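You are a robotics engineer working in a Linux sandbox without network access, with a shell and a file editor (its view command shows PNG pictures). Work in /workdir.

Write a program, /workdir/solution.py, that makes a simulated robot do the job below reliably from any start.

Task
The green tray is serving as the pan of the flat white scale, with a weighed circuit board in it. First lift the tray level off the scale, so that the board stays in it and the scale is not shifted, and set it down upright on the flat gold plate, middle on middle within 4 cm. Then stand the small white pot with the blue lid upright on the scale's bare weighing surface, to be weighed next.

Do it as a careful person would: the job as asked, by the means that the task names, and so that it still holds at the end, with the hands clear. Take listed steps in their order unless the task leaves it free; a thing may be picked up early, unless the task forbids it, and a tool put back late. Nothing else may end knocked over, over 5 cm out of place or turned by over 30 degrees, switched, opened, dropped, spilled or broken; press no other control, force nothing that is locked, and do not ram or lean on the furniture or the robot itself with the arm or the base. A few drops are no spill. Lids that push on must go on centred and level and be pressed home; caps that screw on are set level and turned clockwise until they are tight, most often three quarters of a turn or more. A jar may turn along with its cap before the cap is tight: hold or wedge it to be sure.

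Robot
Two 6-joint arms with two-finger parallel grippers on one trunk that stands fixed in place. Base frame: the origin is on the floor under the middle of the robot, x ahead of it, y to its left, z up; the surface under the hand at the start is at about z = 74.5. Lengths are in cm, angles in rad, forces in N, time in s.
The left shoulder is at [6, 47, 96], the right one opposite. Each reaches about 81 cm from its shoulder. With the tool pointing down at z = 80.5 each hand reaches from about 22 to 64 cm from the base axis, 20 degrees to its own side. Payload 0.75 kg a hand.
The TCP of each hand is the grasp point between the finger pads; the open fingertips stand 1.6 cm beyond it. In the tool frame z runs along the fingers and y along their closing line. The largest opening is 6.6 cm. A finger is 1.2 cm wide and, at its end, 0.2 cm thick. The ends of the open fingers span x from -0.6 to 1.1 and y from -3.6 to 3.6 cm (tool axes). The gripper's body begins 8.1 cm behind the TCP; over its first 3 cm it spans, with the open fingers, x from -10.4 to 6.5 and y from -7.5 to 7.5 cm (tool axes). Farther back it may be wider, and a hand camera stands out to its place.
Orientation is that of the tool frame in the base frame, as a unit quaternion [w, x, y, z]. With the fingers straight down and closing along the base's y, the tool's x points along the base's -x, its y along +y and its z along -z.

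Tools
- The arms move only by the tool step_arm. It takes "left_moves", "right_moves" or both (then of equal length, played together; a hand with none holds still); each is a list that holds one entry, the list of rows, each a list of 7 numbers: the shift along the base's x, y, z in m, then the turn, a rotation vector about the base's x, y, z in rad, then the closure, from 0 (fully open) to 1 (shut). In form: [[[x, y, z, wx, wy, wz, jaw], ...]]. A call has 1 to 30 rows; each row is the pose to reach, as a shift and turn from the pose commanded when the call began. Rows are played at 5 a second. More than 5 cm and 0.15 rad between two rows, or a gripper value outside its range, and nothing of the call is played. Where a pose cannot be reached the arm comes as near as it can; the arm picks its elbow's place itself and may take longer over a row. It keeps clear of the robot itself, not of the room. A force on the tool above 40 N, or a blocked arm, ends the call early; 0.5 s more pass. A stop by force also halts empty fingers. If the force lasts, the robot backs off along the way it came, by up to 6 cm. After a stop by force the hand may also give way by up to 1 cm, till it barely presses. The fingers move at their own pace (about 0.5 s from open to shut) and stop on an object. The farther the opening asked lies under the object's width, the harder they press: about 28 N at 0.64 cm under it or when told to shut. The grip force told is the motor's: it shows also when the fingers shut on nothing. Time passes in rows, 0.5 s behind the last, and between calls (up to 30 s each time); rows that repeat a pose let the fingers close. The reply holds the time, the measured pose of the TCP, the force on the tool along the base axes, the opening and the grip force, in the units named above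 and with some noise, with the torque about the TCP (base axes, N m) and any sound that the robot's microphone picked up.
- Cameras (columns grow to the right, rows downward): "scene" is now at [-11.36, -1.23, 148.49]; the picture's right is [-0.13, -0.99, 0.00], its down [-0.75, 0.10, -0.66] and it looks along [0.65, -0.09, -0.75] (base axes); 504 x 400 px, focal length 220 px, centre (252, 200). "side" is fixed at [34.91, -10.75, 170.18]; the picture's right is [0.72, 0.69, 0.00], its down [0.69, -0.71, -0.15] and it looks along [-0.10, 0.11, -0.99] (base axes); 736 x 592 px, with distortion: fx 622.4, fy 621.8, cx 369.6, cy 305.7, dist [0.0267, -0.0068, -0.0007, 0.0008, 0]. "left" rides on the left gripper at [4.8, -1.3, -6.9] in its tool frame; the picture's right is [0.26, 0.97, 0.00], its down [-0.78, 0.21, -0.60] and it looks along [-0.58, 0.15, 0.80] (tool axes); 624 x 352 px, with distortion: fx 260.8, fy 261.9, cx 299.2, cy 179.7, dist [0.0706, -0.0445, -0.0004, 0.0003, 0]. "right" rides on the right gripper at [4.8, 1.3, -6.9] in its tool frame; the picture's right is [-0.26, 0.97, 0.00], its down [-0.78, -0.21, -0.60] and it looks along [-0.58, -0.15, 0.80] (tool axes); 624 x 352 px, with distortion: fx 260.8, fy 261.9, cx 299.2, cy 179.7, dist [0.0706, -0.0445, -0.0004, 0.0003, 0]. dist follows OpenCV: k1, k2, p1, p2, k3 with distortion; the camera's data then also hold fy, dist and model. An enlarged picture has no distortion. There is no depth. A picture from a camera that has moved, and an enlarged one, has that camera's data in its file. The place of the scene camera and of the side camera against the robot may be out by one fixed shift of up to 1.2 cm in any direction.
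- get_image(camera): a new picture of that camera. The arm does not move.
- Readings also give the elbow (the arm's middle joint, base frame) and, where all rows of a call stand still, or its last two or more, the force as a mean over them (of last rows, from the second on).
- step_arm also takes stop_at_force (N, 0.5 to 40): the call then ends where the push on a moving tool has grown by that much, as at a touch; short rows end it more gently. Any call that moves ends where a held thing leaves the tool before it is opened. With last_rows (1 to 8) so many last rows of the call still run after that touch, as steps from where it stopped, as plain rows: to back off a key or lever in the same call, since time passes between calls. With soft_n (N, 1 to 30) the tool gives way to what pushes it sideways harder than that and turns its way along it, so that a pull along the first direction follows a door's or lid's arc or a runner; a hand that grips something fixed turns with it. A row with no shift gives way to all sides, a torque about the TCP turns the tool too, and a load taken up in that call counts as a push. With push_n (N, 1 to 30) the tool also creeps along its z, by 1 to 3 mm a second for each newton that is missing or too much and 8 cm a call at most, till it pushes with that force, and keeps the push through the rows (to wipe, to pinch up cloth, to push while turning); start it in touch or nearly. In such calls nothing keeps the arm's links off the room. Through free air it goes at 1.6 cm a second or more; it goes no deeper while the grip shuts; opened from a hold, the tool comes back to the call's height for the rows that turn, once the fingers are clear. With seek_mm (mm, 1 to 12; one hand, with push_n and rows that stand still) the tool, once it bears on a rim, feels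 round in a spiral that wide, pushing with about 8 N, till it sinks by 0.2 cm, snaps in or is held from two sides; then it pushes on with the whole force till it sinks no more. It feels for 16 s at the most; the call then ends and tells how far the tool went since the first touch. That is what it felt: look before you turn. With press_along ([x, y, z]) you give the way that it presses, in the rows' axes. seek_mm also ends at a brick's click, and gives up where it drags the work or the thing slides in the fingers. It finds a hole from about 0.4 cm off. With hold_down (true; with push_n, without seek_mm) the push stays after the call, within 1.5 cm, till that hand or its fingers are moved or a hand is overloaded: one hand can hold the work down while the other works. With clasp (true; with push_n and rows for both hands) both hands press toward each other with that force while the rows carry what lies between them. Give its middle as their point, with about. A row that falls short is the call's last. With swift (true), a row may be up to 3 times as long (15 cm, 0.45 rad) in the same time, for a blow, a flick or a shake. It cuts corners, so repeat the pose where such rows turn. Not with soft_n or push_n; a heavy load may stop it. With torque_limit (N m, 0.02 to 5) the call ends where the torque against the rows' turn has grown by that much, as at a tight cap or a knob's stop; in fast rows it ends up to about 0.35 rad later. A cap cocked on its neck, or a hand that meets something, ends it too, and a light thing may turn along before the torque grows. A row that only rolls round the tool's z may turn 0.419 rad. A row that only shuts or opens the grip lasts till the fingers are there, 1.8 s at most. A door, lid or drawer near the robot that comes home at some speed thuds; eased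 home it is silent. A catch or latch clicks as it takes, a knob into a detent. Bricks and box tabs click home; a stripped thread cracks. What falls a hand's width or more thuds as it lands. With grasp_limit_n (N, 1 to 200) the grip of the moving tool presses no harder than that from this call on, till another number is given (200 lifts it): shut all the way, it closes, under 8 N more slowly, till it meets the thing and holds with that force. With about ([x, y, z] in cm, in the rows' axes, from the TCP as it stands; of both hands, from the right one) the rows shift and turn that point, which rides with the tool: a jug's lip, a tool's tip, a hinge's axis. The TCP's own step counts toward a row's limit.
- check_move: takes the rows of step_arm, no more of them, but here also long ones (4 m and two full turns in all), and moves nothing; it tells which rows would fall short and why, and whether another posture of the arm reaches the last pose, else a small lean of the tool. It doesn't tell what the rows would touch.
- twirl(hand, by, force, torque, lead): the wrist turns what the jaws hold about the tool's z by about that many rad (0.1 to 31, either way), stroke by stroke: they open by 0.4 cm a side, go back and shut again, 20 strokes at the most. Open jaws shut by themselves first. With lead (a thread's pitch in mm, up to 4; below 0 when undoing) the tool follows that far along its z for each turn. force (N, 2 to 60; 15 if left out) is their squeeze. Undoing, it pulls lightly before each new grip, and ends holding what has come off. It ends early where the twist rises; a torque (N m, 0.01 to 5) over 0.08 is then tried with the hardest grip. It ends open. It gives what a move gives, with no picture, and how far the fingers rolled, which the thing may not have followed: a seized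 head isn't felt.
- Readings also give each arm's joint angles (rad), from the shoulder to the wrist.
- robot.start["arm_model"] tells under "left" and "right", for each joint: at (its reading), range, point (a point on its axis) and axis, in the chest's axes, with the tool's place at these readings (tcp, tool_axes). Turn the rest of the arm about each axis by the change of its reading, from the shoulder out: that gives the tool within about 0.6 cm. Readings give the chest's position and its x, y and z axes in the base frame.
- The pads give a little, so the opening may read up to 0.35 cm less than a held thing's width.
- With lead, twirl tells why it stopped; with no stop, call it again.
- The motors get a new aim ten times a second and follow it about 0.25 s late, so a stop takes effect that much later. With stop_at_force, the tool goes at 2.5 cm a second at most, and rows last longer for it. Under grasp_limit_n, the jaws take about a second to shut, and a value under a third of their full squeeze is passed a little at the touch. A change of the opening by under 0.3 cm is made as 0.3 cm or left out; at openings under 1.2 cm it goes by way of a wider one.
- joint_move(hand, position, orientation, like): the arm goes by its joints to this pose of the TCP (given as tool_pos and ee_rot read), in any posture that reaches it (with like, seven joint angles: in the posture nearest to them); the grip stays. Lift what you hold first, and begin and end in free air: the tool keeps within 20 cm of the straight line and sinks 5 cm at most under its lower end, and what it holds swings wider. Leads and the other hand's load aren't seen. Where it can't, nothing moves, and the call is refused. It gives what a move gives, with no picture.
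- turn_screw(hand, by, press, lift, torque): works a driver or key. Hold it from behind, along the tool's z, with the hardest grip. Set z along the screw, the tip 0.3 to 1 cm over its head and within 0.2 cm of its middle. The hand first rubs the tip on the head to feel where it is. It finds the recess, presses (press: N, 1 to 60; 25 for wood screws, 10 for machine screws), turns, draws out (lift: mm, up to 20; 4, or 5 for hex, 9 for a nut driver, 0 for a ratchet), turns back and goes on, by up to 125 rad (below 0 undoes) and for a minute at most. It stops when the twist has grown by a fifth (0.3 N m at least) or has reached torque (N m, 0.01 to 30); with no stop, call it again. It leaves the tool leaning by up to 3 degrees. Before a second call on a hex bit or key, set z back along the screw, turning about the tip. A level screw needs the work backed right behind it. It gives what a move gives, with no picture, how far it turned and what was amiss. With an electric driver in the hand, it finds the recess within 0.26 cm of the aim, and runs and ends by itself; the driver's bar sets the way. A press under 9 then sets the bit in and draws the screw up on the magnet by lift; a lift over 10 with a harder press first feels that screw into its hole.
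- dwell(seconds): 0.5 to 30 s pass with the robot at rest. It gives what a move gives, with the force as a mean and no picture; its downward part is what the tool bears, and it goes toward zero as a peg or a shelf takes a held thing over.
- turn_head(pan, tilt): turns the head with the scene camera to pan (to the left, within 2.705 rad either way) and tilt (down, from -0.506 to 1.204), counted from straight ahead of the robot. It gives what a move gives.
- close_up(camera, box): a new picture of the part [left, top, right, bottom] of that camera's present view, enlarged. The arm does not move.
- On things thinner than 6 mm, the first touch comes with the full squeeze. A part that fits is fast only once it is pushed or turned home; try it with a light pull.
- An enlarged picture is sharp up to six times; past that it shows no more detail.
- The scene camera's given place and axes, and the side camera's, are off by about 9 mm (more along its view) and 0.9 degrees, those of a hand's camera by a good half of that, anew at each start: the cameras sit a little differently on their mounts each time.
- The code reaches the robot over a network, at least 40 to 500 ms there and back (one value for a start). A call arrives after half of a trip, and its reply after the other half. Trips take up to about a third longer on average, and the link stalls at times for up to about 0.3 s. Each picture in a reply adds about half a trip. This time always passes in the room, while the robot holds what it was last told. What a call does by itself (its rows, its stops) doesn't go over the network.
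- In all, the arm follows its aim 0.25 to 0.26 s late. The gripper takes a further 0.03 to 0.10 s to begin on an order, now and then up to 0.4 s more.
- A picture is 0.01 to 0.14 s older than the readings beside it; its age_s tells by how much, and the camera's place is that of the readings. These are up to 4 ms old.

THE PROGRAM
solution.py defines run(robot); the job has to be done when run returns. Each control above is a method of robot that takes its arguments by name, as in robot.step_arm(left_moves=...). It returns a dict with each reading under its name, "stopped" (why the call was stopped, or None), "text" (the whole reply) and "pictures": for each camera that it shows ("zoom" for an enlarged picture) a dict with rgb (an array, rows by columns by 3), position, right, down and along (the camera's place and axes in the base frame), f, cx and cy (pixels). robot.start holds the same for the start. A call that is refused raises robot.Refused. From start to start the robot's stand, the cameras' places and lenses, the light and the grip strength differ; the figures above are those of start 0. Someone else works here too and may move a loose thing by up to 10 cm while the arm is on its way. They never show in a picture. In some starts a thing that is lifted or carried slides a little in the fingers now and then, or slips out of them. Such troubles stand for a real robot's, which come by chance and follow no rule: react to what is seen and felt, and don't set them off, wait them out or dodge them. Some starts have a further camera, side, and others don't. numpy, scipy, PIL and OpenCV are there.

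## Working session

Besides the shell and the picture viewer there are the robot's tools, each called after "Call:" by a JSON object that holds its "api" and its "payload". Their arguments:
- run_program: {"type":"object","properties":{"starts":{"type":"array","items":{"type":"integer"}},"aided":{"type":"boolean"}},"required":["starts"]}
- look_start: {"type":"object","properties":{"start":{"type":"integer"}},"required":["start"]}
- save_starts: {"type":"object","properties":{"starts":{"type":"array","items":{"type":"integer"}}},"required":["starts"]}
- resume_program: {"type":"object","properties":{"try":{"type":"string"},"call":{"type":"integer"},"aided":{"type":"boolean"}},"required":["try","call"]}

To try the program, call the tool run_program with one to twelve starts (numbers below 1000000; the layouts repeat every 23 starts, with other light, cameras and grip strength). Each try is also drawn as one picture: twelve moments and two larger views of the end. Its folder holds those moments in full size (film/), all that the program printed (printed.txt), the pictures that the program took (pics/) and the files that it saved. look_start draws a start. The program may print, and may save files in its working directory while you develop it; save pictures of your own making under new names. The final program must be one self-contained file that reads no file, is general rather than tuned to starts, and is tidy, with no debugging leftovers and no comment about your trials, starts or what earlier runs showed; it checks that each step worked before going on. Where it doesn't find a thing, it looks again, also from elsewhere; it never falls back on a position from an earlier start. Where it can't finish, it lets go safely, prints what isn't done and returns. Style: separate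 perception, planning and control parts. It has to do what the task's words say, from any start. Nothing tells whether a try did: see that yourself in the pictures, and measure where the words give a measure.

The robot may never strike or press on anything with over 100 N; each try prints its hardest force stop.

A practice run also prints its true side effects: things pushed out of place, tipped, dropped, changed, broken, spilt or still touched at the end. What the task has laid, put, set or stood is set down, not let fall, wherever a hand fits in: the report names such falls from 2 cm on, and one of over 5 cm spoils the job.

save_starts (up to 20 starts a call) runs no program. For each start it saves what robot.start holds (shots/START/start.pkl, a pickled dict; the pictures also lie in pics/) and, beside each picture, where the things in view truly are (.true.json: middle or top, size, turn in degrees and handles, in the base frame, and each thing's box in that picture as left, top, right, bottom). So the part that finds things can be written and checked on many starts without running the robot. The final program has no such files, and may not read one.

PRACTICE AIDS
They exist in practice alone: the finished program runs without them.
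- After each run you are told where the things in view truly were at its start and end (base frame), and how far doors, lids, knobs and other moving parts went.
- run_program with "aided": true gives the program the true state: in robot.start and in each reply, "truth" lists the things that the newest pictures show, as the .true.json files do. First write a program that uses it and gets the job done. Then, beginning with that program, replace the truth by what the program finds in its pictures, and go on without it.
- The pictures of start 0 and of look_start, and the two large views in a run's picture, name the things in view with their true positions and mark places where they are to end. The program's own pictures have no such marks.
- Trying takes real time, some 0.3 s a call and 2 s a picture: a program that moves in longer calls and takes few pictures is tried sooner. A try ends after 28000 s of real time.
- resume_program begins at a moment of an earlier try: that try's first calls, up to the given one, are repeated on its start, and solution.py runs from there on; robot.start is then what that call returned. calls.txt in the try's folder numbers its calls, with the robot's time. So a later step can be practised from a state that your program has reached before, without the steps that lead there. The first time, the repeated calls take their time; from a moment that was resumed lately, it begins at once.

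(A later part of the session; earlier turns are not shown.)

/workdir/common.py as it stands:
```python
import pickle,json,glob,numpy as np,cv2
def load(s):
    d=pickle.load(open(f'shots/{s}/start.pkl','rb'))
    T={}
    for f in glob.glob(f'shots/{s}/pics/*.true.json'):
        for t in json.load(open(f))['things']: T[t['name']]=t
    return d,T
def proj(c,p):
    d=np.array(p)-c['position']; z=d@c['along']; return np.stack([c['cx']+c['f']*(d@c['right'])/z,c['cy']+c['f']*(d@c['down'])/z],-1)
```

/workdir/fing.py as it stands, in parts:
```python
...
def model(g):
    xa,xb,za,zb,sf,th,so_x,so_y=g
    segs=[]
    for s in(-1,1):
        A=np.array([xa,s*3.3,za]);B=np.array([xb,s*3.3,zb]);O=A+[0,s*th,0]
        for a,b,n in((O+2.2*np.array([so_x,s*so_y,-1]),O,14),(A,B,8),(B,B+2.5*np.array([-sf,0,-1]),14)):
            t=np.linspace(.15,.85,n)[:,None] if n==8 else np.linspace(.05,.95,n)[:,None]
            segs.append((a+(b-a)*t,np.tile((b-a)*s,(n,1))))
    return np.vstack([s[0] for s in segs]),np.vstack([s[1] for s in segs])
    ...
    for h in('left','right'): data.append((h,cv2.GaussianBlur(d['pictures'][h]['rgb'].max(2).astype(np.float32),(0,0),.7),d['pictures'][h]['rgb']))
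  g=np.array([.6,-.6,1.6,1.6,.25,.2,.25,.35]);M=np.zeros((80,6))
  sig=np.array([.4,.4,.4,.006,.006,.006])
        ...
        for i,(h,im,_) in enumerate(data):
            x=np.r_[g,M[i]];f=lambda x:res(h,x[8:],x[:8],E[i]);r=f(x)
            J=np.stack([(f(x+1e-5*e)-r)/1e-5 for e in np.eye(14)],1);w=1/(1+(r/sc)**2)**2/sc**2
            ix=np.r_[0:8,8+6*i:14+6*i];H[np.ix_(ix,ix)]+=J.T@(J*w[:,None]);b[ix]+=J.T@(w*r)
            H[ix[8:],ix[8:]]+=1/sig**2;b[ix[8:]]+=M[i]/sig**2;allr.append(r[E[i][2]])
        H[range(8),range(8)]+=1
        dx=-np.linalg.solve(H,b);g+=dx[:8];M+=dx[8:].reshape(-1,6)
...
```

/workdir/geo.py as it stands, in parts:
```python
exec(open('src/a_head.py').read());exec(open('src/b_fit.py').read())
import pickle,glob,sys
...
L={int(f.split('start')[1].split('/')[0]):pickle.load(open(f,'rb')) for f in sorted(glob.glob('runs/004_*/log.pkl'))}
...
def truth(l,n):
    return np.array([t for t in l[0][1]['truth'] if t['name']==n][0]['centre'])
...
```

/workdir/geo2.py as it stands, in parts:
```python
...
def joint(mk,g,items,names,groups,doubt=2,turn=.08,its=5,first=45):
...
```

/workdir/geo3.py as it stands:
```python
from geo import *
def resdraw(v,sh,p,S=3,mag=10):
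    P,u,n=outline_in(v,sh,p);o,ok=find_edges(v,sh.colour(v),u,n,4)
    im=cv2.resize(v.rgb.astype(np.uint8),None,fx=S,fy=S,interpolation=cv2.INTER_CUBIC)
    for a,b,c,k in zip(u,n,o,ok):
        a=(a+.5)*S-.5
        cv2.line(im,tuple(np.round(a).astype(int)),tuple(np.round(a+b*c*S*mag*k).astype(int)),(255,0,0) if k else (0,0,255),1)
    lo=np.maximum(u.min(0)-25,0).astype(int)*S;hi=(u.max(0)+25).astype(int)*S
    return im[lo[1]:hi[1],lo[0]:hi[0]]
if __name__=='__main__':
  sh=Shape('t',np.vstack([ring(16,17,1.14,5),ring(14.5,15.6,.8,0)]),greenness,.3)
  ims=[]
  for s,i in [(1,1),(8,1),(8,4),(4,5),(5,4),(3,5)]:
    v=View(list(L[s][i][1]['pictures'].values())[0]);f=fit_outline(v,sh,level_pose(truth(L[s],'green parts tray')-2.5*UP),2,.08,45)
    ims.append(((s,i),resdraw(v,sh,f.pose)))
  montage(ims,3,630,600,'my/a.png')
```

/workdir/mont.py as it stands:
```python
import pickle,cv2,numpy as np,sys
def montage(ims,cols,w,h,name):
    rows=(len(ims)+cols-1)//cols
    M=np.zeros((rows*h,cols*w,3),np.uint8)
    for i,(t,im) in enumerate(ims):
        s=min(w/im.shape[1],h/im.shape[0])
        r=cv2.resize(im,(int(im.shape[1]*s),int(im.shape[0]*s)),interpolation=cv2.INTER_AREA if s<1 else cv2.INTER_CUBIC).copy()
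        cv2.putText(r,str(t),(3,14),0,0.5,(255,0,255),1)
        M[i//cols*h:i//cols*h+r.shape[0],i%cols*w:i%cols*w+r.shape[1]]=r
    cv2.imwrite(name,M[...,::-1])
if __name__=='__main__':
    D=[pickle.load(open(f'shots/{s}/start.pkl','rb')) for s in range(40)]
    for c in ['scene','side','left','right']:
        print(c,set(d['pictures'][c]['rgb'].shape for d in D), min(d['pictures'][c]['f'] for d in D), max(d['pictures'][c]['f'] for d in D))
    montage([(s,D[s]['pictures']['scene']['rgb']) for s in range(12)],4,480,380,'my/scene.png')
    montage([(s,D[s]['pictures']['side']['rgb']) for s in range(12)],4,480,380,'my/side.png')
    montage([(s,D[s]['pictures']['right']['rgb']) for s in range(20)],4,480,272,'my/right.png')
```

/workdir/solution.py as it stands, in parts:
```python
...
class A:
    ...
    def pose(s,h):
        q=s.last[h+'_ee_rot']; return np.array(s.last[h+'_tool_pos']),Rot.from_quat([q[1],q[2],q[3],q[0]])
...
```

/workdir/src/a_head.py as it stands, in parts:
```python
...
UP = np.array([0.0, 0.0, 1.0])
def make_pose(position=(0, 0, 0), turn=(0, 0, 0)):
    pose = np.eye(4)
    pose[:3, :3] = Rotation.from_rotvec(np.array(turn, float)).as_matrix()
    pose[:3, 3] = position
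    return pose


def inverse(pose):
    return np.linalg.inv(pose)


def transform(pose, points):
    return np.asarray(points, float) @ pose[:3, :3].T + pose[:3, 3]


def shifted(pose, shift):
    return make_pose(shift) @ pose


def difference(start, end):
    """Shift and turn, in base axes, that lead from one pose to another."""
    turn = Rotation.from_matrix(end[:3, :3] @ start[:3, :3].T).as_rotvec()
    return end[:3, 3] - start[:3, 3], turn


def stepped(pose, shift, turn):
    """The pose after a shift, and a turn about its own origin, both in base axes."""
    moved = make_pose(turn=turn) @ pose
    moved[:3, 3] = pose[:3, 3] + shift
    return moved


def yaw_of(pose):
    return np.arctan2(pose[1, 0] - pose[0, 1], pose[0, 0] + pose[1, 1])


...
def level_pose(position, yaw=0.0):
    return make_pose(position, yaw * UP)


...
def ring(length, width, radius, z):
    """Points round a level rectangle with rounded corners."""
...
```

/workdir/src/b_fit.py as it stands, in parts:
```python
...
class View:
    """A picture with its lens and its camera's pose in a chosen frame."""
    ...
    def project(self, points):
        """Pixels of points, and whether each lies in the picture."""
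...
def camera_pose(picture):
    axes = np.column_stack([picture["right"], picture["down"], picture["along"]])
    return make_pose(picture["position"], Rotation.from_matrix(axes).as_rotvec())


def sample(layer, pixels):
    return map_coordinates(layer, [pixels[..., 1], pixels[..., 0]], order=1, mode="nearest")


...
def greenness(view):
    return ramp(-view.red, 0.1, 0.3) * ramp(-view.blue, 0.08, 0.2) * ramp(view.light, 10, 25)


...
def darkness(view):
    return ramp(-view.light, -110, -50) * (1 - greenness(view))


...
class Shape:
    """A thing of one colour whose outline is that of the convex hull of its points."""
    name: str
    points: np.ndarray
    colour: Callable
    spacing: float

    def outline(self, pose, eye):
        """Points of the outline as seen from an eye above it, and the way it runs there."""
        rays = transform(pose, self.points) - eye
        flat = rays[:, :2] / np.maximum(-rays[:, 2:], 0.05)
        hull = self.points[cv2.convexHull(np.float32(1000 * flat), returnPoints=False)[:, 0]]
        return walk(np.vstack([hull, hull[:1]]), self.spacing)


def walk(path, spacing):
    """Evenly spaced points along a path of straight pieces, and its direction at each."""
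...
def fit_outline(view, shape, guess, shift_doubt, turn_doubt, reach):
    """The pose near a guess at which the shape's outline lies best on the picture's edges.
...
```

```bash
cd /workdir; cat > geo5.py <<'E'
from geo2 import *
from geo3 import resdraw
c=lambda r,z:ring(2*r,2*r,r,z)
def mk(g): return Shape('l',np.vstack([c(g[0]-.08,5.1),c(g[0],5.0),c(g[0],3.6),c(g[1],g[2])]),blueness,.15)
ix=[(s,i) for s in L for i in (2,9,10,11,12,14)]
r=joint(mk,[2.2,2.2,3.2],[(L[s][i][1],level_pose(truth(L[s],'parcel desiccant pot')-2.4*UP)) for s,i in ix],ix,[(s,'s' if i<4 else 'h' if i<13 else 'x') for s,i in ix],its=5,turn=.03)
montage(r[:6],3,624,400,'my/a.png')
def mk(g): return Shape('l',ring(g[0],20,.05,0),goldness,.4)
ix=[(s,i) for s in L for i in (0,3)]
r=joint(mk,[20],[(L[s][i][1],level_pose(truth(L[s],'build plate')+[2,0,-.1])) for s,i in ix],ix,[(s,'s') for s,i in ix],its=3,turn=.01)
E
python3 geo5.py
```

```text
[2.195 2.2   3.138] 0.04 0.132
[2.188 2.193 3.132] 0.1 0.095
[2.181 2.186 3.134] 0.18 0.092
[2.175 2.179 3.139] 0.28 0.092
[2.168 2.171 3.145] 0.38 0.093
(1, 2) 0.98 [0.72 0.43 1.19] [ 0.2 -0.2  0.1]    vs joint [-0.4  -0.23  0.58] [ 0.1 -0.2  0. ]
(1, 9) 1.0 [-0.25  0.68 -0.37] [0.1 0.  0. ]    vs joint [-0.16 -0.04  0.3 ] [-0.1 -0.4  0.8]
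(1, 10) 1.0 [-0.16  0.53 -0.27] [ 0.1 -0.  -0. ]    vs joint [-0.08 -0.03  0.21] [-0.2 -0.4  0.8]
(1, 11) 0.98 [-0.13  0.39 -0.19] [ 0.3  0.3 -0. ]    vs joint [-0.03 -0.01  0.1 ] [ 0.  -0.1  0.8]
(1, 12) 0.94 [-0.06  0.35 -0.2 ] [ 0.1  0.2 -0.2]    vs joint [-0.01 -0.02  0.07] [-0.1 -0.2  0.7]
(1, 14) 0.94 [ 0.44 -0.13  0.04] [-0.9  0.9 -0. ]    vs joint [-0.01  0.15  0.03] [-0.1 -0.2  0.2]
(2, 2) 0.96 [ 0.07 -0.18  0.49] [ 0.3 -0.2  0. ]    vs joint [-0.4  -0.22  0.64] [ 0.1 -0.2  0. ]
(2, 9) 1.0 [ 0.44  0.02 -0.43] [0.2 0.2 0. ]    vs joint [-0.18 -0.05  0.3 ] [-0.4 -0.2 -0. ]
(2, 10) 1.0 [ 0.48  0.13 -0.31] [ 0.1  0.  -0. ]    vs joint [-0.1  -0.05  0.22] [-0.6 -0.4 -0.1]
(2, 11) 1.0 [ 0.59  0.34 -0.2 ] [0.5 0.2 0. ]    vs joint [-0.03 -0.03  0.11] [-0.2 -0.2 -0. ]
(2, 12) 1.0 [ 0.67  0.36 -0.2 ] [ 0.6  0.1 -0. ]    vs joint [-0.02 -0.03  0.08] [-0.1 -0.2 -0.1]
(2, 14) 0.85 [-0.18 -0.99  0.57] [-1.5 -0.9  0. ]    vs joint [-0.02  0.21  0.03] [ 0.   0.1 -1.1]
(3, 2) 0.98 [-1.42 -1.17  0.67] [ 0.2 -0.3 -0.1]    vs joint [-0.36 -0.17  0.51] [ 0.1 -0.2 -0. ]
(3, 9) 1.0 [-0.27  0.89  0.22] [-0.2  0.1 -0. ]    vs joint [-0.21 -0.04  0.29] [-0.1  0.4  0.1]
(3, 10) 1.0 [-0.24  0.66  0.31] [-0.1 -0.1  0. ]    vs joint [-0.12 -0.02  0.21] [0.  0.3 0.2]
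(3, 11) 1.0 [-0.16  0.36  0.48] [-0.1 -0.1 -0. ]    vs joint [-0.05 -0.01  0.09] [-0.   0.3  0.1]
(3, 12) 1.0 [-0.12  0.38  0.48] [ 0.  -0.3 -0. ]    vs joint [-0.03 -0.01  0.07] [0.  0.1 0.1]
(3, 14) 0.98 [1.07 0.31 0.76] [-2.1  1.4 -0. ]    vs joint [-0.01  0.16  0.03] [ 0.  -0.2  0. ]
(4, 2) 1.0 [ 0.64 -0.72  1.91] [ 0.5 -0.2  0. ]    vs joint [-0.41 -0.21  0.57] [ 0.3 -0.2  0. ]
(4, 9) 1.0 [ 0.69 -0.36 -0.07] [-0.  -0.3 -0. ]    vs joint [-0.33 -0.01  0.32] [0.  1.8 0.2]
(4, 10) 1.0 [ 0.59 -0.33 -0.19] [-0.1 -0.3  0.1]    vs joint [-0.24 -0.01  0.22] [-0.1  1.8  0.3]
(4, 11) 0.99 [ 0.45 -0.26 -0.41] [-0.  -0.9 -0. ]    vs joint [-0.12 -0.    0.09] [0.  1.3 0.2]
(4, 12) 1.0 [ 0.41 -0.28 -0.43] [-0.2 -1.  -0.1]    vs joint [-0.11 -0.02  0.08] [-0.1  1.2  0.2]
(4, 14) 0.93 [-0.25 -0.05 -0.83] [ 1.1 -0.6  0.1]    vs joint [-0.01  0.07  0.03] [-0.5  0.1 -0.3]
(5, 2) 0.98 [-2.2  -0.45  1.82] [-0.1 -0.4 -0.1]    vs joint [-0.33 -0.18  0.52] [-0.  -0.2 -0. ]
(5, 9) 1.0 [ 0.57 -0.18 -0.11] [-0.1 -0.3  0. ]    vs joint [-0.32 -0.02  0.32] [-0.1  1.5  0.1]
(5, 10) 1.0 [ 0.42 -0.09 -0.17] [ 0.1 -0.3  0.1]    vs joint [-0.22 -0.01  0.22] [-0.   1.5  0.2]
(5, 11) 0.99 [ 0.27 -0.07 -0.31] [-0.1 -0.7 -0. ]    vs joint [-0.11 -0.02  0.1 ] [-0.1  1.1  0.1]
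(5, 12) 1.0 [ 0.2  -0.09 -0.3 ] [-0.1 -0.8 -0.1]    vs joint [-0.1  -0.02  0.07] [-0.2  1.   0. ]
(5, 14) 0.84 [-0.39 -0.13 -0.7 ] [ 0.6 -0.8 -0. ]    vs joint [-0.01  0.09  0.03] [-0.4  0.1  0.1]
(8, 2) 1.0 [-0.19  0.77  3.2 ] [ 0.2 -0.6 -0.1]    vs joint [-0.36 -0.2   0.59] [ 0.1 -0.3 -0.1]
(8, 9) 1.0 [0.09 1.12 0.34] [-0.3 -0.2 -0. ]    vs joint [-0.22 -0.05  0.3 ] [-0.2  0.5 -0.1]
(8, 10) 1.0 [0.03 0.89 0.26] [-0.  -0.2  0. ]    vs joint [-0.15 -0.02  0.21] [-0.1  0.6 -0.1]
(8, 11) 1.0 [-0.04  0.62  0.29] [ 0.  -0.3 -0. ]    vs joint [-0.06 -0.02  0.09] [-0.1  0.5 -0.2]
(8, 12) 1.0 [-0.06  0.56  0.29] [ 0.2 -0.3  0. ]    vs joint [-0.05 -0.01  0.07] [ 0.   0.4 -0.1]
(8, 14) 0.87 [0.4  0.32 0.1 ] [-0.2  2.1  0. ]    vs joint [0.01 0.1  0.02] [-0.3 -0.4  0. ]
[19.969] -0.06 0.098
[19.968] -0.06 0.077
[19.968] -0.06 0.077
(1, 0) 0.91 [1.08 0.58 0.24] [ 0.2  0.2 -0.1]    vs joint [ 0.1  -0.02 -0.14] [-0.2 -0.1 -0. ]
(1, 3) 0.91 [1.   0.6  0.36] [ 0.3  0.3 -0.1]    vs joint [ 0.02 -0.   -0.03] [-0.  0. -0.]
(2, 0) 0.91 [ 0.72  0.03 -0.7 ] [0.2 0.1 0.1]    vs joint [ 0.08 -0.02 -0.13] [-0.2 -0.1 -0.1]
(2, 3) 0.91 [ 0.67  0.06 -0.62] [0.4 0.2 0.1]    vs joint [ 0.03 -0.01 -0.05] [-0.1 -0.  -0. ]
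(3, 0) 0.9 [-1.26 -1.09 -0.43] [ 0.2  0.6 -0.5]    vs joint [ 0.18 -0.04 -0.27] [-0.2 -0.3 -0. ]
(3, 3) 0.91 [-1.42 -1.05 -0.19] [ 0.3  0.9 -0.4]    vs joint [ 0.02 -0.01 -0.03] [-0. -0.  0.]
(4, 0) 0.92 [ 1.05 -0.52  0.42] [ 0.4  0.3 -0.2]    vs joint [ 0.14 -0.02 -0.2 ] [-0.4 -0.2 -0.1]
(4, 3) 0.91 [ 0.94 -0.51  0.58] [ 0.8  0.5 -0.2]    vs joint [ 0.03 -0.01 -0.04] [-0.1 -0.  -0. ]
(5, 0) 0.91 [-1.82 -0.36  1.61] [-0.4  0.9  0.2]    vs joint [ 0.03 -0.02 -0.06] [ 0.1 -0.2  0. ]
(5, 3) 0.91 [-1.83 -0.37  1.63] [-0.5  1.1  0.2]    vs joint [ 0.03 -0.01 -0.04] [ 0. -0.  0.]
(8, 0) 0.91 [0.49 0.85 2.54] [ 0.1 -0.5  0.5]    vs joint [ 0.07 -0.02 -0.1 ] [-0.1  0.1 -0.1]
(8, 3) 0.91 [0.44 0.87 2.63] [ 0.3 -0.6  0.5]    vs joint [ 0.01 -0.   -0.01] [-0.   0.1 -0. ]
```

```bash
cd /workdir; python3 - <<'E'
s=open('fing.py').read()
s=s.replace("xa,xb,za,zb,sf,th,so_x,so_y=g","xa,xb,za,zb,sf,th,so_x,so_y,sy,dx,dsf=g").replace("np.array([-sf,0,-1])","np.array([-sf+s*dsf,s*sy,-1])").replace("[xa,s*3.3","[xa+s*dx,s*3.3").replace("[xb,s*3.3","[xb+s*dx,s*3.3")
s=s.replace("  g=np.array([.6,-.6,1.6,1.6,.25,.2,.25,.35]);M=np.zeros((80,6))","""  for f in sorted(glob.glob('runs/004_*/log.pkl')):
    l=pickle.load(open(f,'rb'));s=int(f.split('start')[1].split('/')[0])
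    for j,h in enumerate(('left','right')):
      im=np.max([r['pictures'][h]['rgb'] for c,r,_ in l if c==h],0);data[2*s+j]=(h,cv2.GaussianBlur(im.max(2).astype(np.float32),(0,0),.7),im)
  g=np.array([.72,-.31,1.73,1.73,.11,.1,.22,.38,0,0,0]);M=np.zeros((80,6))""")
s=s.replace("8+480","11+480").replace("488","491").replace("x[8:],x[:8]","x[11:],x[:11]").replace("np.eye(14)","np.eye(17)").replace("0:8,8+6*i:14+6*i","0:11,11+6*i:17+6*i").replace("ix[8:]","ix[11:]").replace("range(8),range(8)","range(11),range(11)").replace("dx[:8]","dx[:11]").replace("dx[8:]","dx[11:]").replace("5,3,3]","5,3,3,3,3,3]")
open('fing2.py','w').write(s)
E
python3 fing2.py | tail -7
```

```text
3 [ 0.691 -0.263  1.675  1.683  0.366  0.3    0.208  0.421  0.102 -0.001  0.002] 0.09622414788332169 [ 0.016 -0.031 -0.061 -0.    -0.     0.001] [-0.016  0.084  0.061 -0.    -0.    -0.001] [0.326 0.292 0.439 0.003 0.002 0.005]
3 [ 0.69  -0.264  1.677  1.684  0.366  0.3    0.208  0.421  0.102 -0.001  0.002] 0.09534548771788517 [ 0.016 -0.031 -0.062 -0.    -0.     0.001] [-0.016  0.083  0.062 -0.    -0.    -0.001] [0.327 0.292 0.44  0.003 0.002 0.005]
3 [ 0.69  -0.264  1.676  1.684  0.366  0.301  0.208  0.421  0.102 -0.001  0.002] 0.09557407441188048 [ 0.016 -0.031 -0.061 -0.    -0.     0.001] [-0.016  0.083  0.061 -0.    -0.    -0.001] [0.327 0.292 0.439 0.003 0.002 0.005]
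[0.819 0.847 1.    1.    1.    1.    1.    1.    1.    1.    1.    1.    0.778 0.653 0.556 0.847 1.    1.    0.708 0.778 0.319 0.722 0.347 0.514 0.111 0.361 0.819 0.708 0.222 0.583 0.403 0.653 0.764 0.778 0.458 0.361
 0.514 0.889 0.389 0.653 0.167 0.208 0.194 0.458 0.278 0.75  0.722 0.792 0.639 0.917 0.403 0.597 0.764 0.611 0.264 0.764 0.653 0.542 0.819 0.806 0.556 0.597 0.139 0.667 0.514 0.75  0.556 0.736 0.833 0.639 0.236 0.25
 0.806 0.333 0.139 0.806 0.833 0.556 0.361 0.681]
[0.783 1.22  1.372 0.007 0.007 0.017]
```

```bash
cd /workdir; python3 - <<'E'
s=open('src/b_fit.py').read()
s=s.replace("#SHAPES\n",'''class Fingertips:
    """The outline of the ends of the wide open fingers, in the tool frame."""
    colour = staticmethod(darkness)
    path = np.array([[1.15, 4.53, -0.52], [0.69, 3.6, 1.68], [0.69, 3.3, 1.68],
                     [-0.26, 3.3, 1.68], [-1.18, 3.555, -0.82]])

    def outline(self, pose, eye):
        halves = walk(self.path, 0.12), walk(self.path[::-1] * [1, -1, 1], 0.12)
        return [np.vstack(part) for part in zip(*halves)]


BENCH_Z = 74.5
TRAY = Shape("green tray", greenness, np.vstack([
    ring(16, 17, 1.2, 5), ring(15.1, 16.1, 1.2, 0.75), ring(14.95, 15.95, 1.13, 0.43),
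    ring(14.55, 15.55, 0.93, 0.18), ring(13.6, 14.6, 0.45, 0)]))
PLATE = Shape("gold plate", goldness, ring(20, 20, 0.05, 0.15))
SCALE = Shape("scale", whiteness, np.vstack([ring(22, 17, 2, 1.8), ring(22, 17, 2, 1.2)]))
POT = Shape("pot", blueness, np.vstack([  # known by its blue lid and collar
    ring(4.22, 4.22, 2.11, 5.1), ring(4.39, 4.39, 2.195, 5), ring(4.39, 4.39, 2.195, 3.14)]))

''').replace('''    points: np.ndarray
    colour: Callable
    spacing: float
''','''    colour: Callable
    points: np.ndarray

    @property
    def size(self):
        return np.ptp(self.points[:, :2], axis=0)

    @property
    def height(self):
        return self.points[:, 2].max()
''').replace("hull[:1]]), self.spacing)","hull[:1]]), self.size.max() / 45)")
open('src/b_fit.py','w').write(s)
E
cat > src/c_find.py <<'E'
# ----------------------------------------------------------------------------------------
# Perception: finding the things
# ----------------------------------------------------------------------------------------

MAP_CELL = 0.5


def likely_poses(view, shape, count=3):
    """Level poses at which a map of the bench shows a patch of the shape's colour and size."""
    x, y = np.meshgrid(np.arange(8, 76, MAP_CELL), np.arange(-66, 66, MAP_CELL), indexing="ij")
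    z = BENCH_Z + (shape.points[:, 2].min() + shape.height) / 2
    pixels, seen = view.project(np.dstack([x, y, np.full_like(x, z)]))
    patch = np.float32(sample(shape.colour(view), pixels) * seen)
    cover = np.float32(sample(np.maximum(greenness(view), darkness(view)), pixels) * seen)
    hopeful = np.maximum(patch, 0.25 * cover)  # the tray or an arm may hide a part of it
    half = int((np.linalg.norm(shape.size) / 2 + 4) / MAP_CELL)
    cells = MAP_CELL * np.dstack(np.mgrid[-half:half + 1, -half:half + 1])
    yaws, scores = np.radians(np.arange(-90, 90, 7.5)), []
    for yaw in yaws:
        beyond = (np.abs(cells @ level_pose(0, yaw)[:2, :2]) - shape.size / 2).max(axis=2)
        core, band = np.float32(beyond < 0), np.float32((beyond > 0) & (beyond < 3))
        scores.append(cv2.filter2D(hopeful, -1, core / core.sum())
                      - cv2.filter2D(patch, -1, band / band.sum()))
    score, best_yaw = np.max(scores, axis=0), yaws[np.argmax(scores, axis=0)]
    poses = []
    while len(poses) < count and score.max() > 0.28:
        at = np.unravel_index(np.argmax(score), score.shape)
        poses.append(level_pose([x[at], y[at], BENCH_Z], best_yaw[at]))
        score[np.hypot(x - x[at], y - y[at]) < 0.6 * shape.size.max() + 2] = 0
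    return poses


E
cat > t_find.py <<'E'
for f in ('a_head','b_fit','c_find'): exec(open(f'src/{f}.py').read())
from common import load
import time
np.set_printoptions(precision=1,suppress=True,linewidth=220)
for s in range(40):
    d,T=load(s);v=View(d['pictures']['scene']);o=[];t0=time.time()
    for sh,n,off in((TRAY,'green parts tray',[0,0,-2.5]),(PLATE,'build plate',[2,0,-.3]),(POT,'parcel desiccant pot',[0,0,-2.4])):
        P=likely_poses(v,sh);F=[fit_outline(v,sh,p,[3,3,1.5],[.03,.03,.3],8) for p in P]
        o.append(f"{F[0].pose[:3,3]-T[n]['centre']-off} {np.degrees(yaw_of(F[0].pose)):4.0f} {[round(f.support,2) for f in F]}")
    print(s,' | '.join(o),round(time.time()-t0,2))
E
python3 t_find.py
```

```text
0 [ 1.4  0.2 -0.7]    0 [0.91] | [ 0.9  0.2 -0. ]    0 [0.92] | [ 1.   0.4 -0.3]  -62 [1.0, 0.48, 0.46] 0.46
1 [ 1.7  0.7 -0.2]   -0 [0.91] | [1.  0.6 0.4]   -0 [0.92] | [ 1.8  1.1 -0.3]  -63 [1.0, 0.39, 0.43] 0.45
2 [ 1.1  0.1 -1. ]    0 [0.91] | [ 1.   0.  -0.7]   -0 [0.91] | [ 0.6  0.2 -0.3]  -64 [1.0, 0.52, 0.46] 0.45
3 [-0.6 -1.  -0.8]   -0 [0.91] | [-1.3 -1.1 -0.3]   -0 [0.89] | [-0.6 -0.8 -0.4]  -64 [1.0, 0.44, 0.41] 0.45
4 [ 1.8 -0.5  0.1]   -0 [0.91] | [ 1.1 -0.5  0.4]   -0 [0.91] | [ 2.3  0.2 -0.3]  -44 [1.0, 0.56, 0.44] 0.45
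5 [-1.2 -0.3  0.6]    0 [0.91] | [-1.3 -0.5  1.2]   -0 [0.91] | [-0.8  0.3 -0.3]  -47 [1.0, 0.44, 0.38] 0.45
6 [ 0.8 -0.1  0.7]    1 [0.91] | [ 0.2 -0.3  1.4]    0 [0.93] | [ 1.3  0.5 -0.3]  -74 [1.0, 0.41, 0.41] 0.44
7 [-0.3 -1.7 -1.7]   -0 [0.91] | [-1.2 -1.8 -0.8]   -0 [0.91] | [-1.2 -1.8 -0.3]  -41 [1.0, 0.44, 0.5] 0.43
8 [1.1 1.  1.7]    1 [0.91] | [1.1 0.8 2. ]    0 [0.91] | [ 2.4  2.1 -0.7]  -44 [1.0, 0.5, 0.43] 0.43
9 [ 1.1 -0.3  0.1]   -1 [0.92] | [ 0.3 -0.3  0.6]   -1 [0.9] | [ 1.7  0.3 -0.3]  -44 [1.0, 0.48, 0.39] 0.44
10 [ 1.2 -1.  -1.2]   -1 [0.91] | [ 0.7 -1.  -1. ]   -1 [0.91] | [ 1.1 -0.9 -0.3]  -43 [1.0, 0.47, 0.38] 0.43
11 [1.5 0.2 0.3]    0 [0.91] | [1.2 0.  1. ]    0 [0.91] | [ 1.7  0.8 -0.3]  -92 [1.0, 0.47, 0.42] 0.43
12 [0.4 0.5 0.5]    0 [0.91] | [0.3 0.3 0.4]   -0 [0.91] | [ 1.   1.2 -0.3]  -46 [1.0, 0.59, 0.46] 0.43
13 [ 0.3  0.9 -0. ]    1 [0.91] | [0.4 0.6 0.3]   -0 [0.91] | [ 0.2  1.2 -0.4]  -43 [1.0, 0.46, 0.42] 0.42
14 [ 1.9  1.3 -1.1]    0 [0.91] | [ 1.5  1.2 -0.6]   -0 [0.91] | [ 1.5  1.5 -0.4]  -38 [1.0, 0.48, 0.43] 0.43
15 [ 0.7  2.  -0.9]    1 [0.92] | [ 0.6  1.8 -0.4]    0 [0.91] | [ 0.2  2.1 -0.3]  -93 [1.0, 0.43, 0.41] 0.42
16 [-0.6  0.4 -2.2]    1 [0.91] | [-0.9  0.2 -1.7]    0 [0.87] | [-1.9  0.  -0.5]  -26 [1.0, 0.41, 0.41] 0.42
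17 [ 1.3 -1.  -0.7]   -0 [0.91] | [ 0.7 -1.   0.1]   -0 [0.88] | [ 1.1 -0.8 -0.3]  -64 [1.0, 0.51, 0.44] 0.42
18 [ 0.1 -0.4  0.9]    1 [0.91] | [ 0.2 -0.6  1.3]    1 [0.91] | [ 0.8  0.3 -0.4]  -52 [1.0, 0.41, 0.42] 0.43
19 [-0.6 -1.6 -0.2]   -0 [0.91] | [-1.1 -1.6  0.7]   -1 [0.91] | [-0.6 -1.3 -0.3]  -60 [1.0, 0.4, 0.38] 0.43
20 [ 2.   0.6 -1.2]   -0 [0.91] | [ 1.8  0.6 -1.3]   -1 [0.91] | [ 1.7  0.8 -0.3]  -43 [1.0, 0.47, 0.44] 0.43
21 [-0.8  1.2  0.4]    1 [0.92] | [-0.7  0.9  1. ]    1 [0.91] | [-0.8  1.6 -0.2]  -77 [1.0, 0.58, 0.42] 0.43
22 [ 0.6 -1.3  0.1]   -0 [0.91] | [ 0.2 -1.5  0.4]   -1 [0.91] | [ 1.  -0.8 -0.3]  -43 [1.0, 0.42, 0.42] 0.42
23 [ 0.5 -1.  -1.7]   -0 [0.92] | [-0.4 -0.8 -0.4]    1 [0.86] | [-0.2 -1.1 -0.3]  -95 [1.0, 0.52, 0.48] 0.42
24 [ 0.2  0.7 -0.2]    1 [0.92] | [-0.1  0.6  0.6]    1 [0.92] | [ 0.1  0.9 -0.4]  -60 [1.0, 0.44, 0.39] 0.42
25 [ 1.   0.1 -0.1]    0 [0.91] | [ 0.8 -0.1  0.1]   -1 [0.91] | [ 1.1  0.5 -0.3]  -42 [1.0, 0.52, 0.46] 0.42
26 [ 2.1 -0.7  0.3]   -0 [0.91] | [ 1.3 -0.7  0.8]   -1 [0.92] | [ 2.8 -0.1 -0.3]  -90 [1.0, 0.51, 0.4] 0.43
27 [ 1.2 -0.8 -0.2]    0 [0.92] | [ 0.6 -0.9  0.7]    0 [0.93] | [ 1.1 -0.5 -0.3]  -43 [1.0, 0.47, 0.44] 0.42
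28 [ 2.3  0.6 -1.3]    1 [0.92] | [ 2.2  0.5 -0.7]    0 [0.91] | [ 1.5  0.4 -0.3]  -46 [1.0, 0.59, 0.46] 0.42
29 [ 2.1  0.9 -1. ]    0 [0.91] | [ 1.5  0.8 -0.3]    0 [0.91] | [ 1.7  1.  -0.3]  -62 [1.0, 0.49, 0.43] 0.41
30 [ 1.3 -0.2 -1.4]   -1 [0.91] | [ 0.6 -0.2 -0.6]   -1 [0.92] | [ 0.7 -0.3 -0.3]  -63 [1.0, 0.46, 0.45] 0.42
31 [ 2.7  0.7 -0.7]    0 [0.91] | [ 2.5  0.6 -0.5]   -0 [0.91] | [ 2.4  0.9 -0.3]  -93 [1.0, 0.57, 0.44] 0.45
32 [0.9 0.3 0.5]   -1 [0.91] | [0.2 0.1 1. ]   -1 [0.92] | [ 1.6  1.  -0.3]  -43 [1.0, 0.63, 0.57] 0.45
33 [ 0.5 -0.7 -1.4]    0 [0.92] | [ 0.2 -0.7 -0.6]   -0 [0.9] | [-0.2 -0.7 -0.3]  -62 [1.0, 0.48, 0.43] 0.45
34 [-0.4  0.3 -0.8]    0 [0.91] | [-0.8  0.2 -0.1]    0 [0.91] | [-0.8  0.5 -0.4]  -44 [1.0, 0.44, 0.41] 0.45
35 [ 1.8 -0.6 -1.6]   -0 [0.91] | [ 1.5 -0.6 -1.5]   -1 [0.91] | [ 1.2 -0.7 -0.3]  -43 [1.0, 0.41, 0.39] 0.44
36 [-0.7  0.5 -1.7]    0 [0.91] | [-0.9  0.4 -1.5]    0 [0.91] | [-1.5  0.4 -0.4]  -38 [1.0, 0.31] 0.42
37 [-1.3 -0.1  0.1]   -0 [0.91] | [-1.6 -0.2  0.3]   -1 [0.91] | [-0.9  0.4 -0.3]  -60 [1.0, 0.46, 0.4] 0.45
38 [ 2.2 -2.  -0.9]    0 [0.91] | [ 1.9 -2.2 -0.3]   -0 [0.91] | [ 1.6 -1.9 -0.4]  -52 [1.0, 0.44, 0.41] 0.44
39 [ 0.  -0.6  0.1]    0 [0.91] | [-0.3 -0.8  0.7]   -0 [0.91] | [ 0.2 -0.2 -0.3]  -43 [1.0, 0.4, 0.43] 0.45
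```

```bash
cd /workdir; cat >> src/c_find.py <<'E'
class Eyes:
    """Measures things with a camera on the head or in the room."""

    def __init__(self, robot):
        self.robot = robot
        self.camera = "scene"
        self.overview = View(robot.start["pictures"]["scene"])

    def look_round(self):
        self.overview = View(self.robot.get_image(camera=self.camera)["pictures"][self.camera])

    def look_closely(self, shape, pose, margin=3.0):
        """An enlarged picture of the place where a thing is thought to be."""
        around = ring(*(shape.size + 2 * margin), margin, 0)
        around = np.vstack([around, around + shape.height * UP])
        pixels = self.overview.project(transform(pose, around))[0]
        size = self.overview.size
        extent = size * np.clip(np.max(np.ptp(pixels, axis=0) / size), 1 / 6, 1)
        corner = np.clip((pixels.min(axis=0) + pixels.max(axis=0) - extent) / 2, 0, size - extent)
        box = [int(edge) for edge in (*corner, *(corner + extent))]
        return View(self.robot.close_up(camera=self.camera, box=box)["pictures"]["zoom"])

    def find(self, shape):
        self.look_round()
        fits = [fit_outline(self.overview, shape, pose, [3, 3, 1.5], [0.05, 0.05, 0.3], 8)
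                for pose in likely_poses(self.overview, shape)]
        rough = max(fits, key=lambda fit: fit.support)
        return self.track(shape, rough.pose)

    def track(self, shape, guess):
        return fit_outline(self.look_closely(shape, guess), shape, guess, 2, 0.12, 25)


E
cat > src/e_arm.py <<'E'
# ----------------------------------------------------------------------------------------
# Control: one arm
# ----------------------------------------------------------------------------------------

WIDE_OPEN = 6.6
ROW_TIME = 0.2


class Arm:
    def __init__(self, robot, side):
        self.robot, self.side = robot, side
        self.reading = robot.start
        self.opening = WIDE_OPEN
        self.error = np.zeros(3), np.zeros(3)
        self.mount = inverse(self.read_pose) @ camera_pose(robot.start["pictures"][side])

    @property
    def read_pose(self):
        w, x, y, z = self.reading[f"{self.side}_ee_rot"]
        return make_pose(self.reading[f"{self.side}_tool_pos"],
                         Rotation.from_quat([x, y, z, w]).as_rotvec())

    @property
    def pose(self):
        return stepped(self.read_pose, *self.error)

    @property
    def width(self):
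        return self.reading[f"{self.side}_width"]

    def move_by(self, shift=(0, 0, 0), turn=(0, 0, 0), speed=12.0, rest=1, **options):
        count = max(np.linalg.norm(shift) / (speed * ROW_TIME), np.linalg.norm(turn) / 0.09, 1)
        shares = np.linspace(0, 1, int(min(np.ceil(count), 30 - rest)) + 1)[1:]
        shares = np.r_[shares ** 2 * (3 - 2 * shares), np.ones(rest)]
        rows = np.c_[np.outer(shares, np.r_[np.divide(shift, 100), turn]),
                     np.full(len(shares), 1 - self.opening / WIDE_OPEN)]
        self.reading = self.robot.step_arm(**{f"{self.side}_moves": [rows.tolist()]}, **options)

    def move_to(self, target, speed=12.0, within=None):
        for _ in range(3):
            self.move_by(*difference(self.pose, target), speed)
            if within is None or np.linalg.norm(difference(self.pose, target)[0]) < within:
                break

    def set_opening(self, opening, **options):
        self.opening = opening
        self.move_by(rest=2, **options)

    def picture(self):
        return self.robot.get_image(camera=self.side)["pictures"][self.side]


E
cat > src/dbg.py <<'E'


import pickle as _pk, time as _tm
np.set_printoptions(precision=2,suppress=True,linewidth=200)
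_LOG=[];_TR={}
def fmt(p): return f"{p[:3,3].round(2)} r{np.degrees(Rotation.from_matrix(p[:3,:3]).as_rotvec()).round(1)}"
class _Spy:
    def __init__(s,r): s._r=r; s.start=r.start; s.Refused=r.Refused
    def __getattr__(s,n):
        f=getattr(s._r,n)
        def g(**k):
            r=f(**k); t=''
            for x in r.get('truth') or []:
                if x['name'] in('green parts tray','parcel desiccant pot','parts scale','build plate'):
                    v=f"{x['centre']} y{x['yaw']:.0f} t{x['tilt']} z{x['foot_top_z'][0]}"
                    if _TR.get(x['name'])!=v: t+=f" TRUE {x['name'].split()[-1]} {v}"; _TR[x['name']]=v
            if n=='step_arm':
                h='left' if 'left_moves' in k else 'right'; m=np.array(k[h+'_moves'][0][-1]); q=r[h+'_ee_rot']
                w=np.degrees((Rotation.from_quat([*q[1:],q[0]])*Rotation.from_quat([0,1,0,0]).inv()).as_rotvec())
                print(f"{r['clock']:5.1f} {h[0]} by {(m[:3]*100).round(1)} {np.degrees(m[3:6]).round(0)} -> {r[h+'_tool_pos']} {w.round(1)} F{np.round(r[h+'_force'])} w{r[h+'_width']} g{r[h+'_finger_force']}",*[f'{a}={b}' for a,b in k.items() if 'moves' not in a],r['stopped'] or '',*[f'{x}:{r[x]}' for x in r if x not in s.start and 'allow' not in x and 'mean' not in x],t)
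            elif t or n not in('get_image','close_up'): print('     ',n,t)
            if r.get('pictures'): _LOG.append((n,k,r))
            return r
        return g
_fo=fit_outline
def fit_outline(view,shape,guess,*a,**k):
    f=_fo(view,shape,guess,*a,**k)
    if view.focal[0]>400 or view.dist.any(): print(f"        fit {getattr(shape,'name','fingers')} {'hand' if view.dist.any() else 'zoom'} #{len(_LOG)-1} {fmt(f.pose)} s{f.support:.2f}")
    return f
_run=run
def run(robot):
    try: _run(_Spy(robot))
    finally:
        if SAVE: _pk.dump(_LOG,open('log.pkl','wb'))
SAVE=True
E
cat > src/x1.py <<'E'
DOWN=make_pose(turn=[0,np.pi,0])
def sight(arm,shape,pose,sd,td,reach,cal=False):
    pic=arm.picture()
    if cal:
        f=fit_outline(View(pic,arm.mount),Fingertips(),np.eye(4),.6,.006,30); arm.mount=inverse(f.pose)@arm.mount
    f=fit_outline(View(pic,arm.pose@arm.mount),shape,pose,sd,td,reach)
    arm.error=difference(arm.read_pose,pose@inverse(f.pose)@arm.pose); print('   err',arm.error[0],np.degrees(arm.error[1]))
def run(robot):
    e=Eyes(robot);R=Arm(robot,'right');Lf=Arm(robot,'left')
    tray=e.find(TRAY).pose;plate=e.find(PLATE).pose
    grip=make_pose([0,-8.17,3.6],[.1,0,0])@make_pose(turn=[0,-.1,0])@DOWN
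    G=tray@grip
    R.move_to(shifted(G,[-6,0,14]));sight(R,TRAY,tray,2,.08,45,True)
    R.opening=3.6
    R.move_to(shifted(G,[0,-.4,4.5]),within=.6);sight(R,TRAY,tray,.3,.01,15)
    R.move_to(G,5,within=.3);sight(R,TRAY,tray,.2,.003,10)
    R.set_opening(0);t=e.track(TRAY,tray).pose
    for i in range(4):
        h=inverse(R.pose)@t;R.move_by([0,0,1.1],speed=3);t=e.track(TRAY,R.pose@h).pose
    h=inverse(R.pose)@t
    R.move_to(shifted(tray,2*UP)@inverse(h),3);t=e.track(TRAY,R.pose@h).pose;h=inverse(R.pose)@t
    R.move_to(level_pose([*plate[:2,3],tray[2,3]+2])@inverse(h),8);t=e.track(TRAY,R.pose@h).pose;h=inverse(R.pose)@t
    R.move_to(shifted(plate,1.5*UP)@inverse(h),4);t=e.track(TRAY,R.pose@h).pose
    for i in range(8):
        h=inverse(R.pose)@t;R.move_by([0,0,-.5],speed=3)
    t=e.track(TRAY,R.pose@h).pose
    R.set_opening(2.5);R.move_by([0,-.5,6],speed=6);R.move_by([0,-10,14])
    e.find(SCALE)
    pot=level_pose(e.find(POT).pose[:3,3])
    G=pot@make_pose([0,0,4.6])@DOWN
    Lf.move_to(shifted(G,[-4,0,10]));sight(Lf,POT,pot,2,.002,45,True)
    Lf.move_to(shifted(G,[0,0,3.3]),within=.4);sight(Lf,POT,pot,1,.002,25)
    for z in (0,-1.2,-2.2):
        Lf.move_to(shifted(G,[0,0,z]),5,within=.3);sight(Lf,POT,pot,1,.002,25)
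        Lf.set_opening(0,grasp_limit_n=15);sight(Lf,POT,pot,1,.002,25);e.track(POT,pot)
        if z!=-1.2:
            Lf.move_by([0,0,2.5],speed=3)
            for i in range(7): Lf.move_by([0,0,-.5],speed=3)
        Lf.set_opening(6.6)
E
cat src/a_head.py src/b_fit.py src/c_find.py src/e_arm.py src/x1.py src/dbg.py > solution.py
```

```text
(no output)
```

Call:
{"api": "run_program", "payload": {"starts": [3], "aided": true}}

```text
start 3: the program ran to its end; ended at 77 s after 82 calls; force stops 0; side effects: none; picture: runs/005_start3/film.png
truly, at the start (base frame, cm): green parts tray middle [42.0, 5.0, 78.8], turned -90.0 degrees; build plate middle [37.0, -16.0, 74.8], turned -90.0 degrees; parcel desiccant pot middle [37.0, 23.0, 76.9], turned -90.0 degrees; parts scale pan top [41.8, 5.0, 76.3], turned -90.0 degrees; parts scale middle [40.0, 5.0, 75.4], turned -90.0 degrees; parts scale tare button middle [31.4, -0.5, 76.4], slid to -0.0 (shut 0.0, open 0.2); desiccant pot lid middle [37.0, 23.0, 78.9], turned -90.0 degrees; circuit board middle [42.0, 5.0, 77.4], turned -90.0 degrees; vented lid middle [58.0, -0.5, 74.7], turned -97.0 degrees; small casing middle [59.0, 20.0, 76.8], turned -86.0 degrees; vented lid middle [61.0, -9.5, 74.7], turned -101.0 degrees; rough large casing middle [60.2, -27.0, 78.5], turned 93.0 degrees; small casing middle [60.0, 10.0, 76.8], turned -99.0 degrees; prepared casing middle [59.0, 35.5, 76.8], turned 3.0 degrees
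truly, at the end (base frame, cm): green parts tray middle [39.5, -15.5, 77.2], turned -89.0 degrees; build plate middle [37.0, -16.0, 74.8], turned -90.0 degrees; parcel desiccant pot middle [37.5, 22.8, 76.9], turned -89.0 degrees; parts scale pan top [41.8, 5.0, 76.3], turned -90.0 degrees; parts scale middle [40.0, 5.0, 75.4], turned -90.0 degrees; desiccant pot lid middle [37.5, 22.8, 78.9], turned -89.0 degrees; small casing middle [59.0, 20.0, 76.8], turned -86.0 degrees; parts scale tare button middle [31.4, -0.5, 76.4], slid to -0.0 (shut 0.0, open 0.2); prepared casing middle [59.0, 35.5, 76.8], turned 3.0 degrees; small casing middle [60.0, 10.0, 76.8], turned -99.0 degrees; rough large casing middle [60.2, -27.0, 78.5], turned 93.0 degrees; sanding block middle [57.0, -45.0, 76.0], turned -5.0 degrees; circuit board middle [39.4, -15.5, 75.8], turned -89.0 degrees; vented lid middle [58.0, -0.5, 74.7], turned -97.0 degrees; prepared casing middle [58.5, 50.5, 76.8], turned -2.0 degrees; wiping cloth middle [60.4, -60.4, 74.8], its own corners [[55.0, -55.5, 74.6], [54.8, -56.0, 74.8], [55.1, -56.1, 75.0], [55.3, -55.6, 75.2]], 27% lying open
truly, parts that move: parts scale tare button slides from 0 (shut) to 2 (open) mm: -0 at the start, -0 to -0 on the way, -0 at the end
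 0. 6.] w6.6 g0.0  
        fit pot hand #25 [36.24 21.86 74.52] r[-0.  0. -0.] s1.00
   err [-1.23 -0.87  0.08] [ 0.02 -0.02  0.  ]
 61.2 l by [0. 0. 0.] [0. 0. 0.] -> [37.09, 23.12, 77.75] [0.1 0.1 0. ] F[-1.  0.  6.] w5.05 g12.3 grasp_limit_n=15   TRUE pot [37.1, 22.9, 76.9] y-89 t0 z74.5
        fit pot hand #26 [36.05 22.27 74.53] r[-0.  0.  0.] s0.97
   err [-1.21 -1.07  0.08] [ 0.04 -0.02  0.  ]
        fit pot zoom #27 [36.28 22.01 74.45] r[ 0.2 -0.8  0.2] s0.64
 63.0 l by [0. 0. 0.] [0. 0. 0.] -> [37.05, 23.17, 77.68] [0.2 0.3 0. ] F[-2.  1.  3.] w6.57 g0.1   TRUE pot [37.2, 23.3, 76.9] y-90 t0 z74.5
 64.0 l by [ 0.2 -0.  -0.8] [-0. -0. -0.] -> [37.13, 23.23, 76.92] [ 0.1  0.3 -0.2] F[-3.  2.  6.] w6.57 g0.0  
        fit pot hand #28 [36.18 22.46 74.55] r[-0.  0.  0.] s0.92
   err [-1.32 -1.45  0.05] [ 0.05 -0.05  0.  ]
 66.7 l by [0. 0. 0.] [0. 0. 0.] -> [37.24, 23.27, 76.84] [ 0.   0.2 -0.1] F[ 1. -0.  8.] w5.08 g16.5 grasp_limit_n=15   TRUE pot [37.4, 23.0, 76.9] y-90 t0 z74.5
        fit pot hand #29 [36.21 21.81 74.51] r[-0.  0. -0.] s0.88
   err [-1.46 -1.19  0.07] [ 0.06 -0.07  0.  ]
        fit pot zoom #30 [36.43 22.32 74.01] r[ 0.8  3.6 -2.1] s0.53
 68.9 l by [0.  0.  2.5] [0. 0. 0.] -> [36.69, 23.64, 77.94] [ 1.1  1.7 -0.1] F[  3.  -2. -11.] w5.05 g16.7   TRUE pot [36.8, 23.4, 78.0] y-90 t1 z75.5
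 69.9 l by [ 0.   0.  -0.5] [0. 0. 0.] -> [36.81, 23.54, 77.97] [ 0.8  1.3 -0.1] F[ 6. -4. -5.] w5.05 g16.2   TRUE pot [36.9, 23.3, 78.0] y-90 t1 z75.6
 70.9 l by [ 0.   0.  -0.5] [0. 0. 0.] -> [37.02, 23.4, 77.95] [ 0.5  0.7 -0.1] F[ 3. -2.  0.] w5.05 g15.7   TRUE pot [37.1, 23.2, 78.0] y-90 t0 z75.6
 71.9 l by [ 0.   0.  -0.5] [0. 0. 0.] -> [37.16, 23.28, 77.95] [ 0.   0.3 -0.1] F[-0. -0.  4.] w5.05 g15.6   TRUE pot [37.3, 23.1, 78.0] y-90 t0 z75.6
 72.9 l by [ 0.   0.  -0.5] [0. 0. 0.] -> [37.26, 23.19, 77.63] [-0.2  0.  -0.1] F[-0.  1.  6.] w5.05 g15.3   TRUE pot [37.4, 23.0, 77.7] y-90 t1 z75.2
 73.9 l by [ 0.   0.  -0.5] [0. 0. 0.] -> [37.28, 23.19, 77.13] [-0.2  0.  -0.1] F[ 3. -1.  5.] w5.05 g16.2   TRUE pot [37.4, 22.9, 77.2] y-90 t1 z74.8
 74.9 l by [ 0.   0.  -0.5] [0. 0. 0.] -> [37.32, 23.14, 76.83] [-0.3 -0.2 -0.1] F[ 0. -1. 11.] w5.05 g16.3   TRUE pot [37.5, 22.9, 76.9] y-90 t0 z74.5
 75.9 l by [ 0.   0.  -0.5] [0. 0. 0.] -> [37.42, 23.09, 76.7] [-0.6 -0.5 -0.2] F[-6.  4. 18.] w5.05 g15.1   TRUE pot [37.5, 22.8, 76.9] y-89 t0 z74.5
 77.1 l by [0. 0. 0.] [0. 0. 0.] -> [37.36, 23.14, 76.17] [-0.3 -0.2  0. ] F[1. 0. 9.] w6.6 g0.0
```

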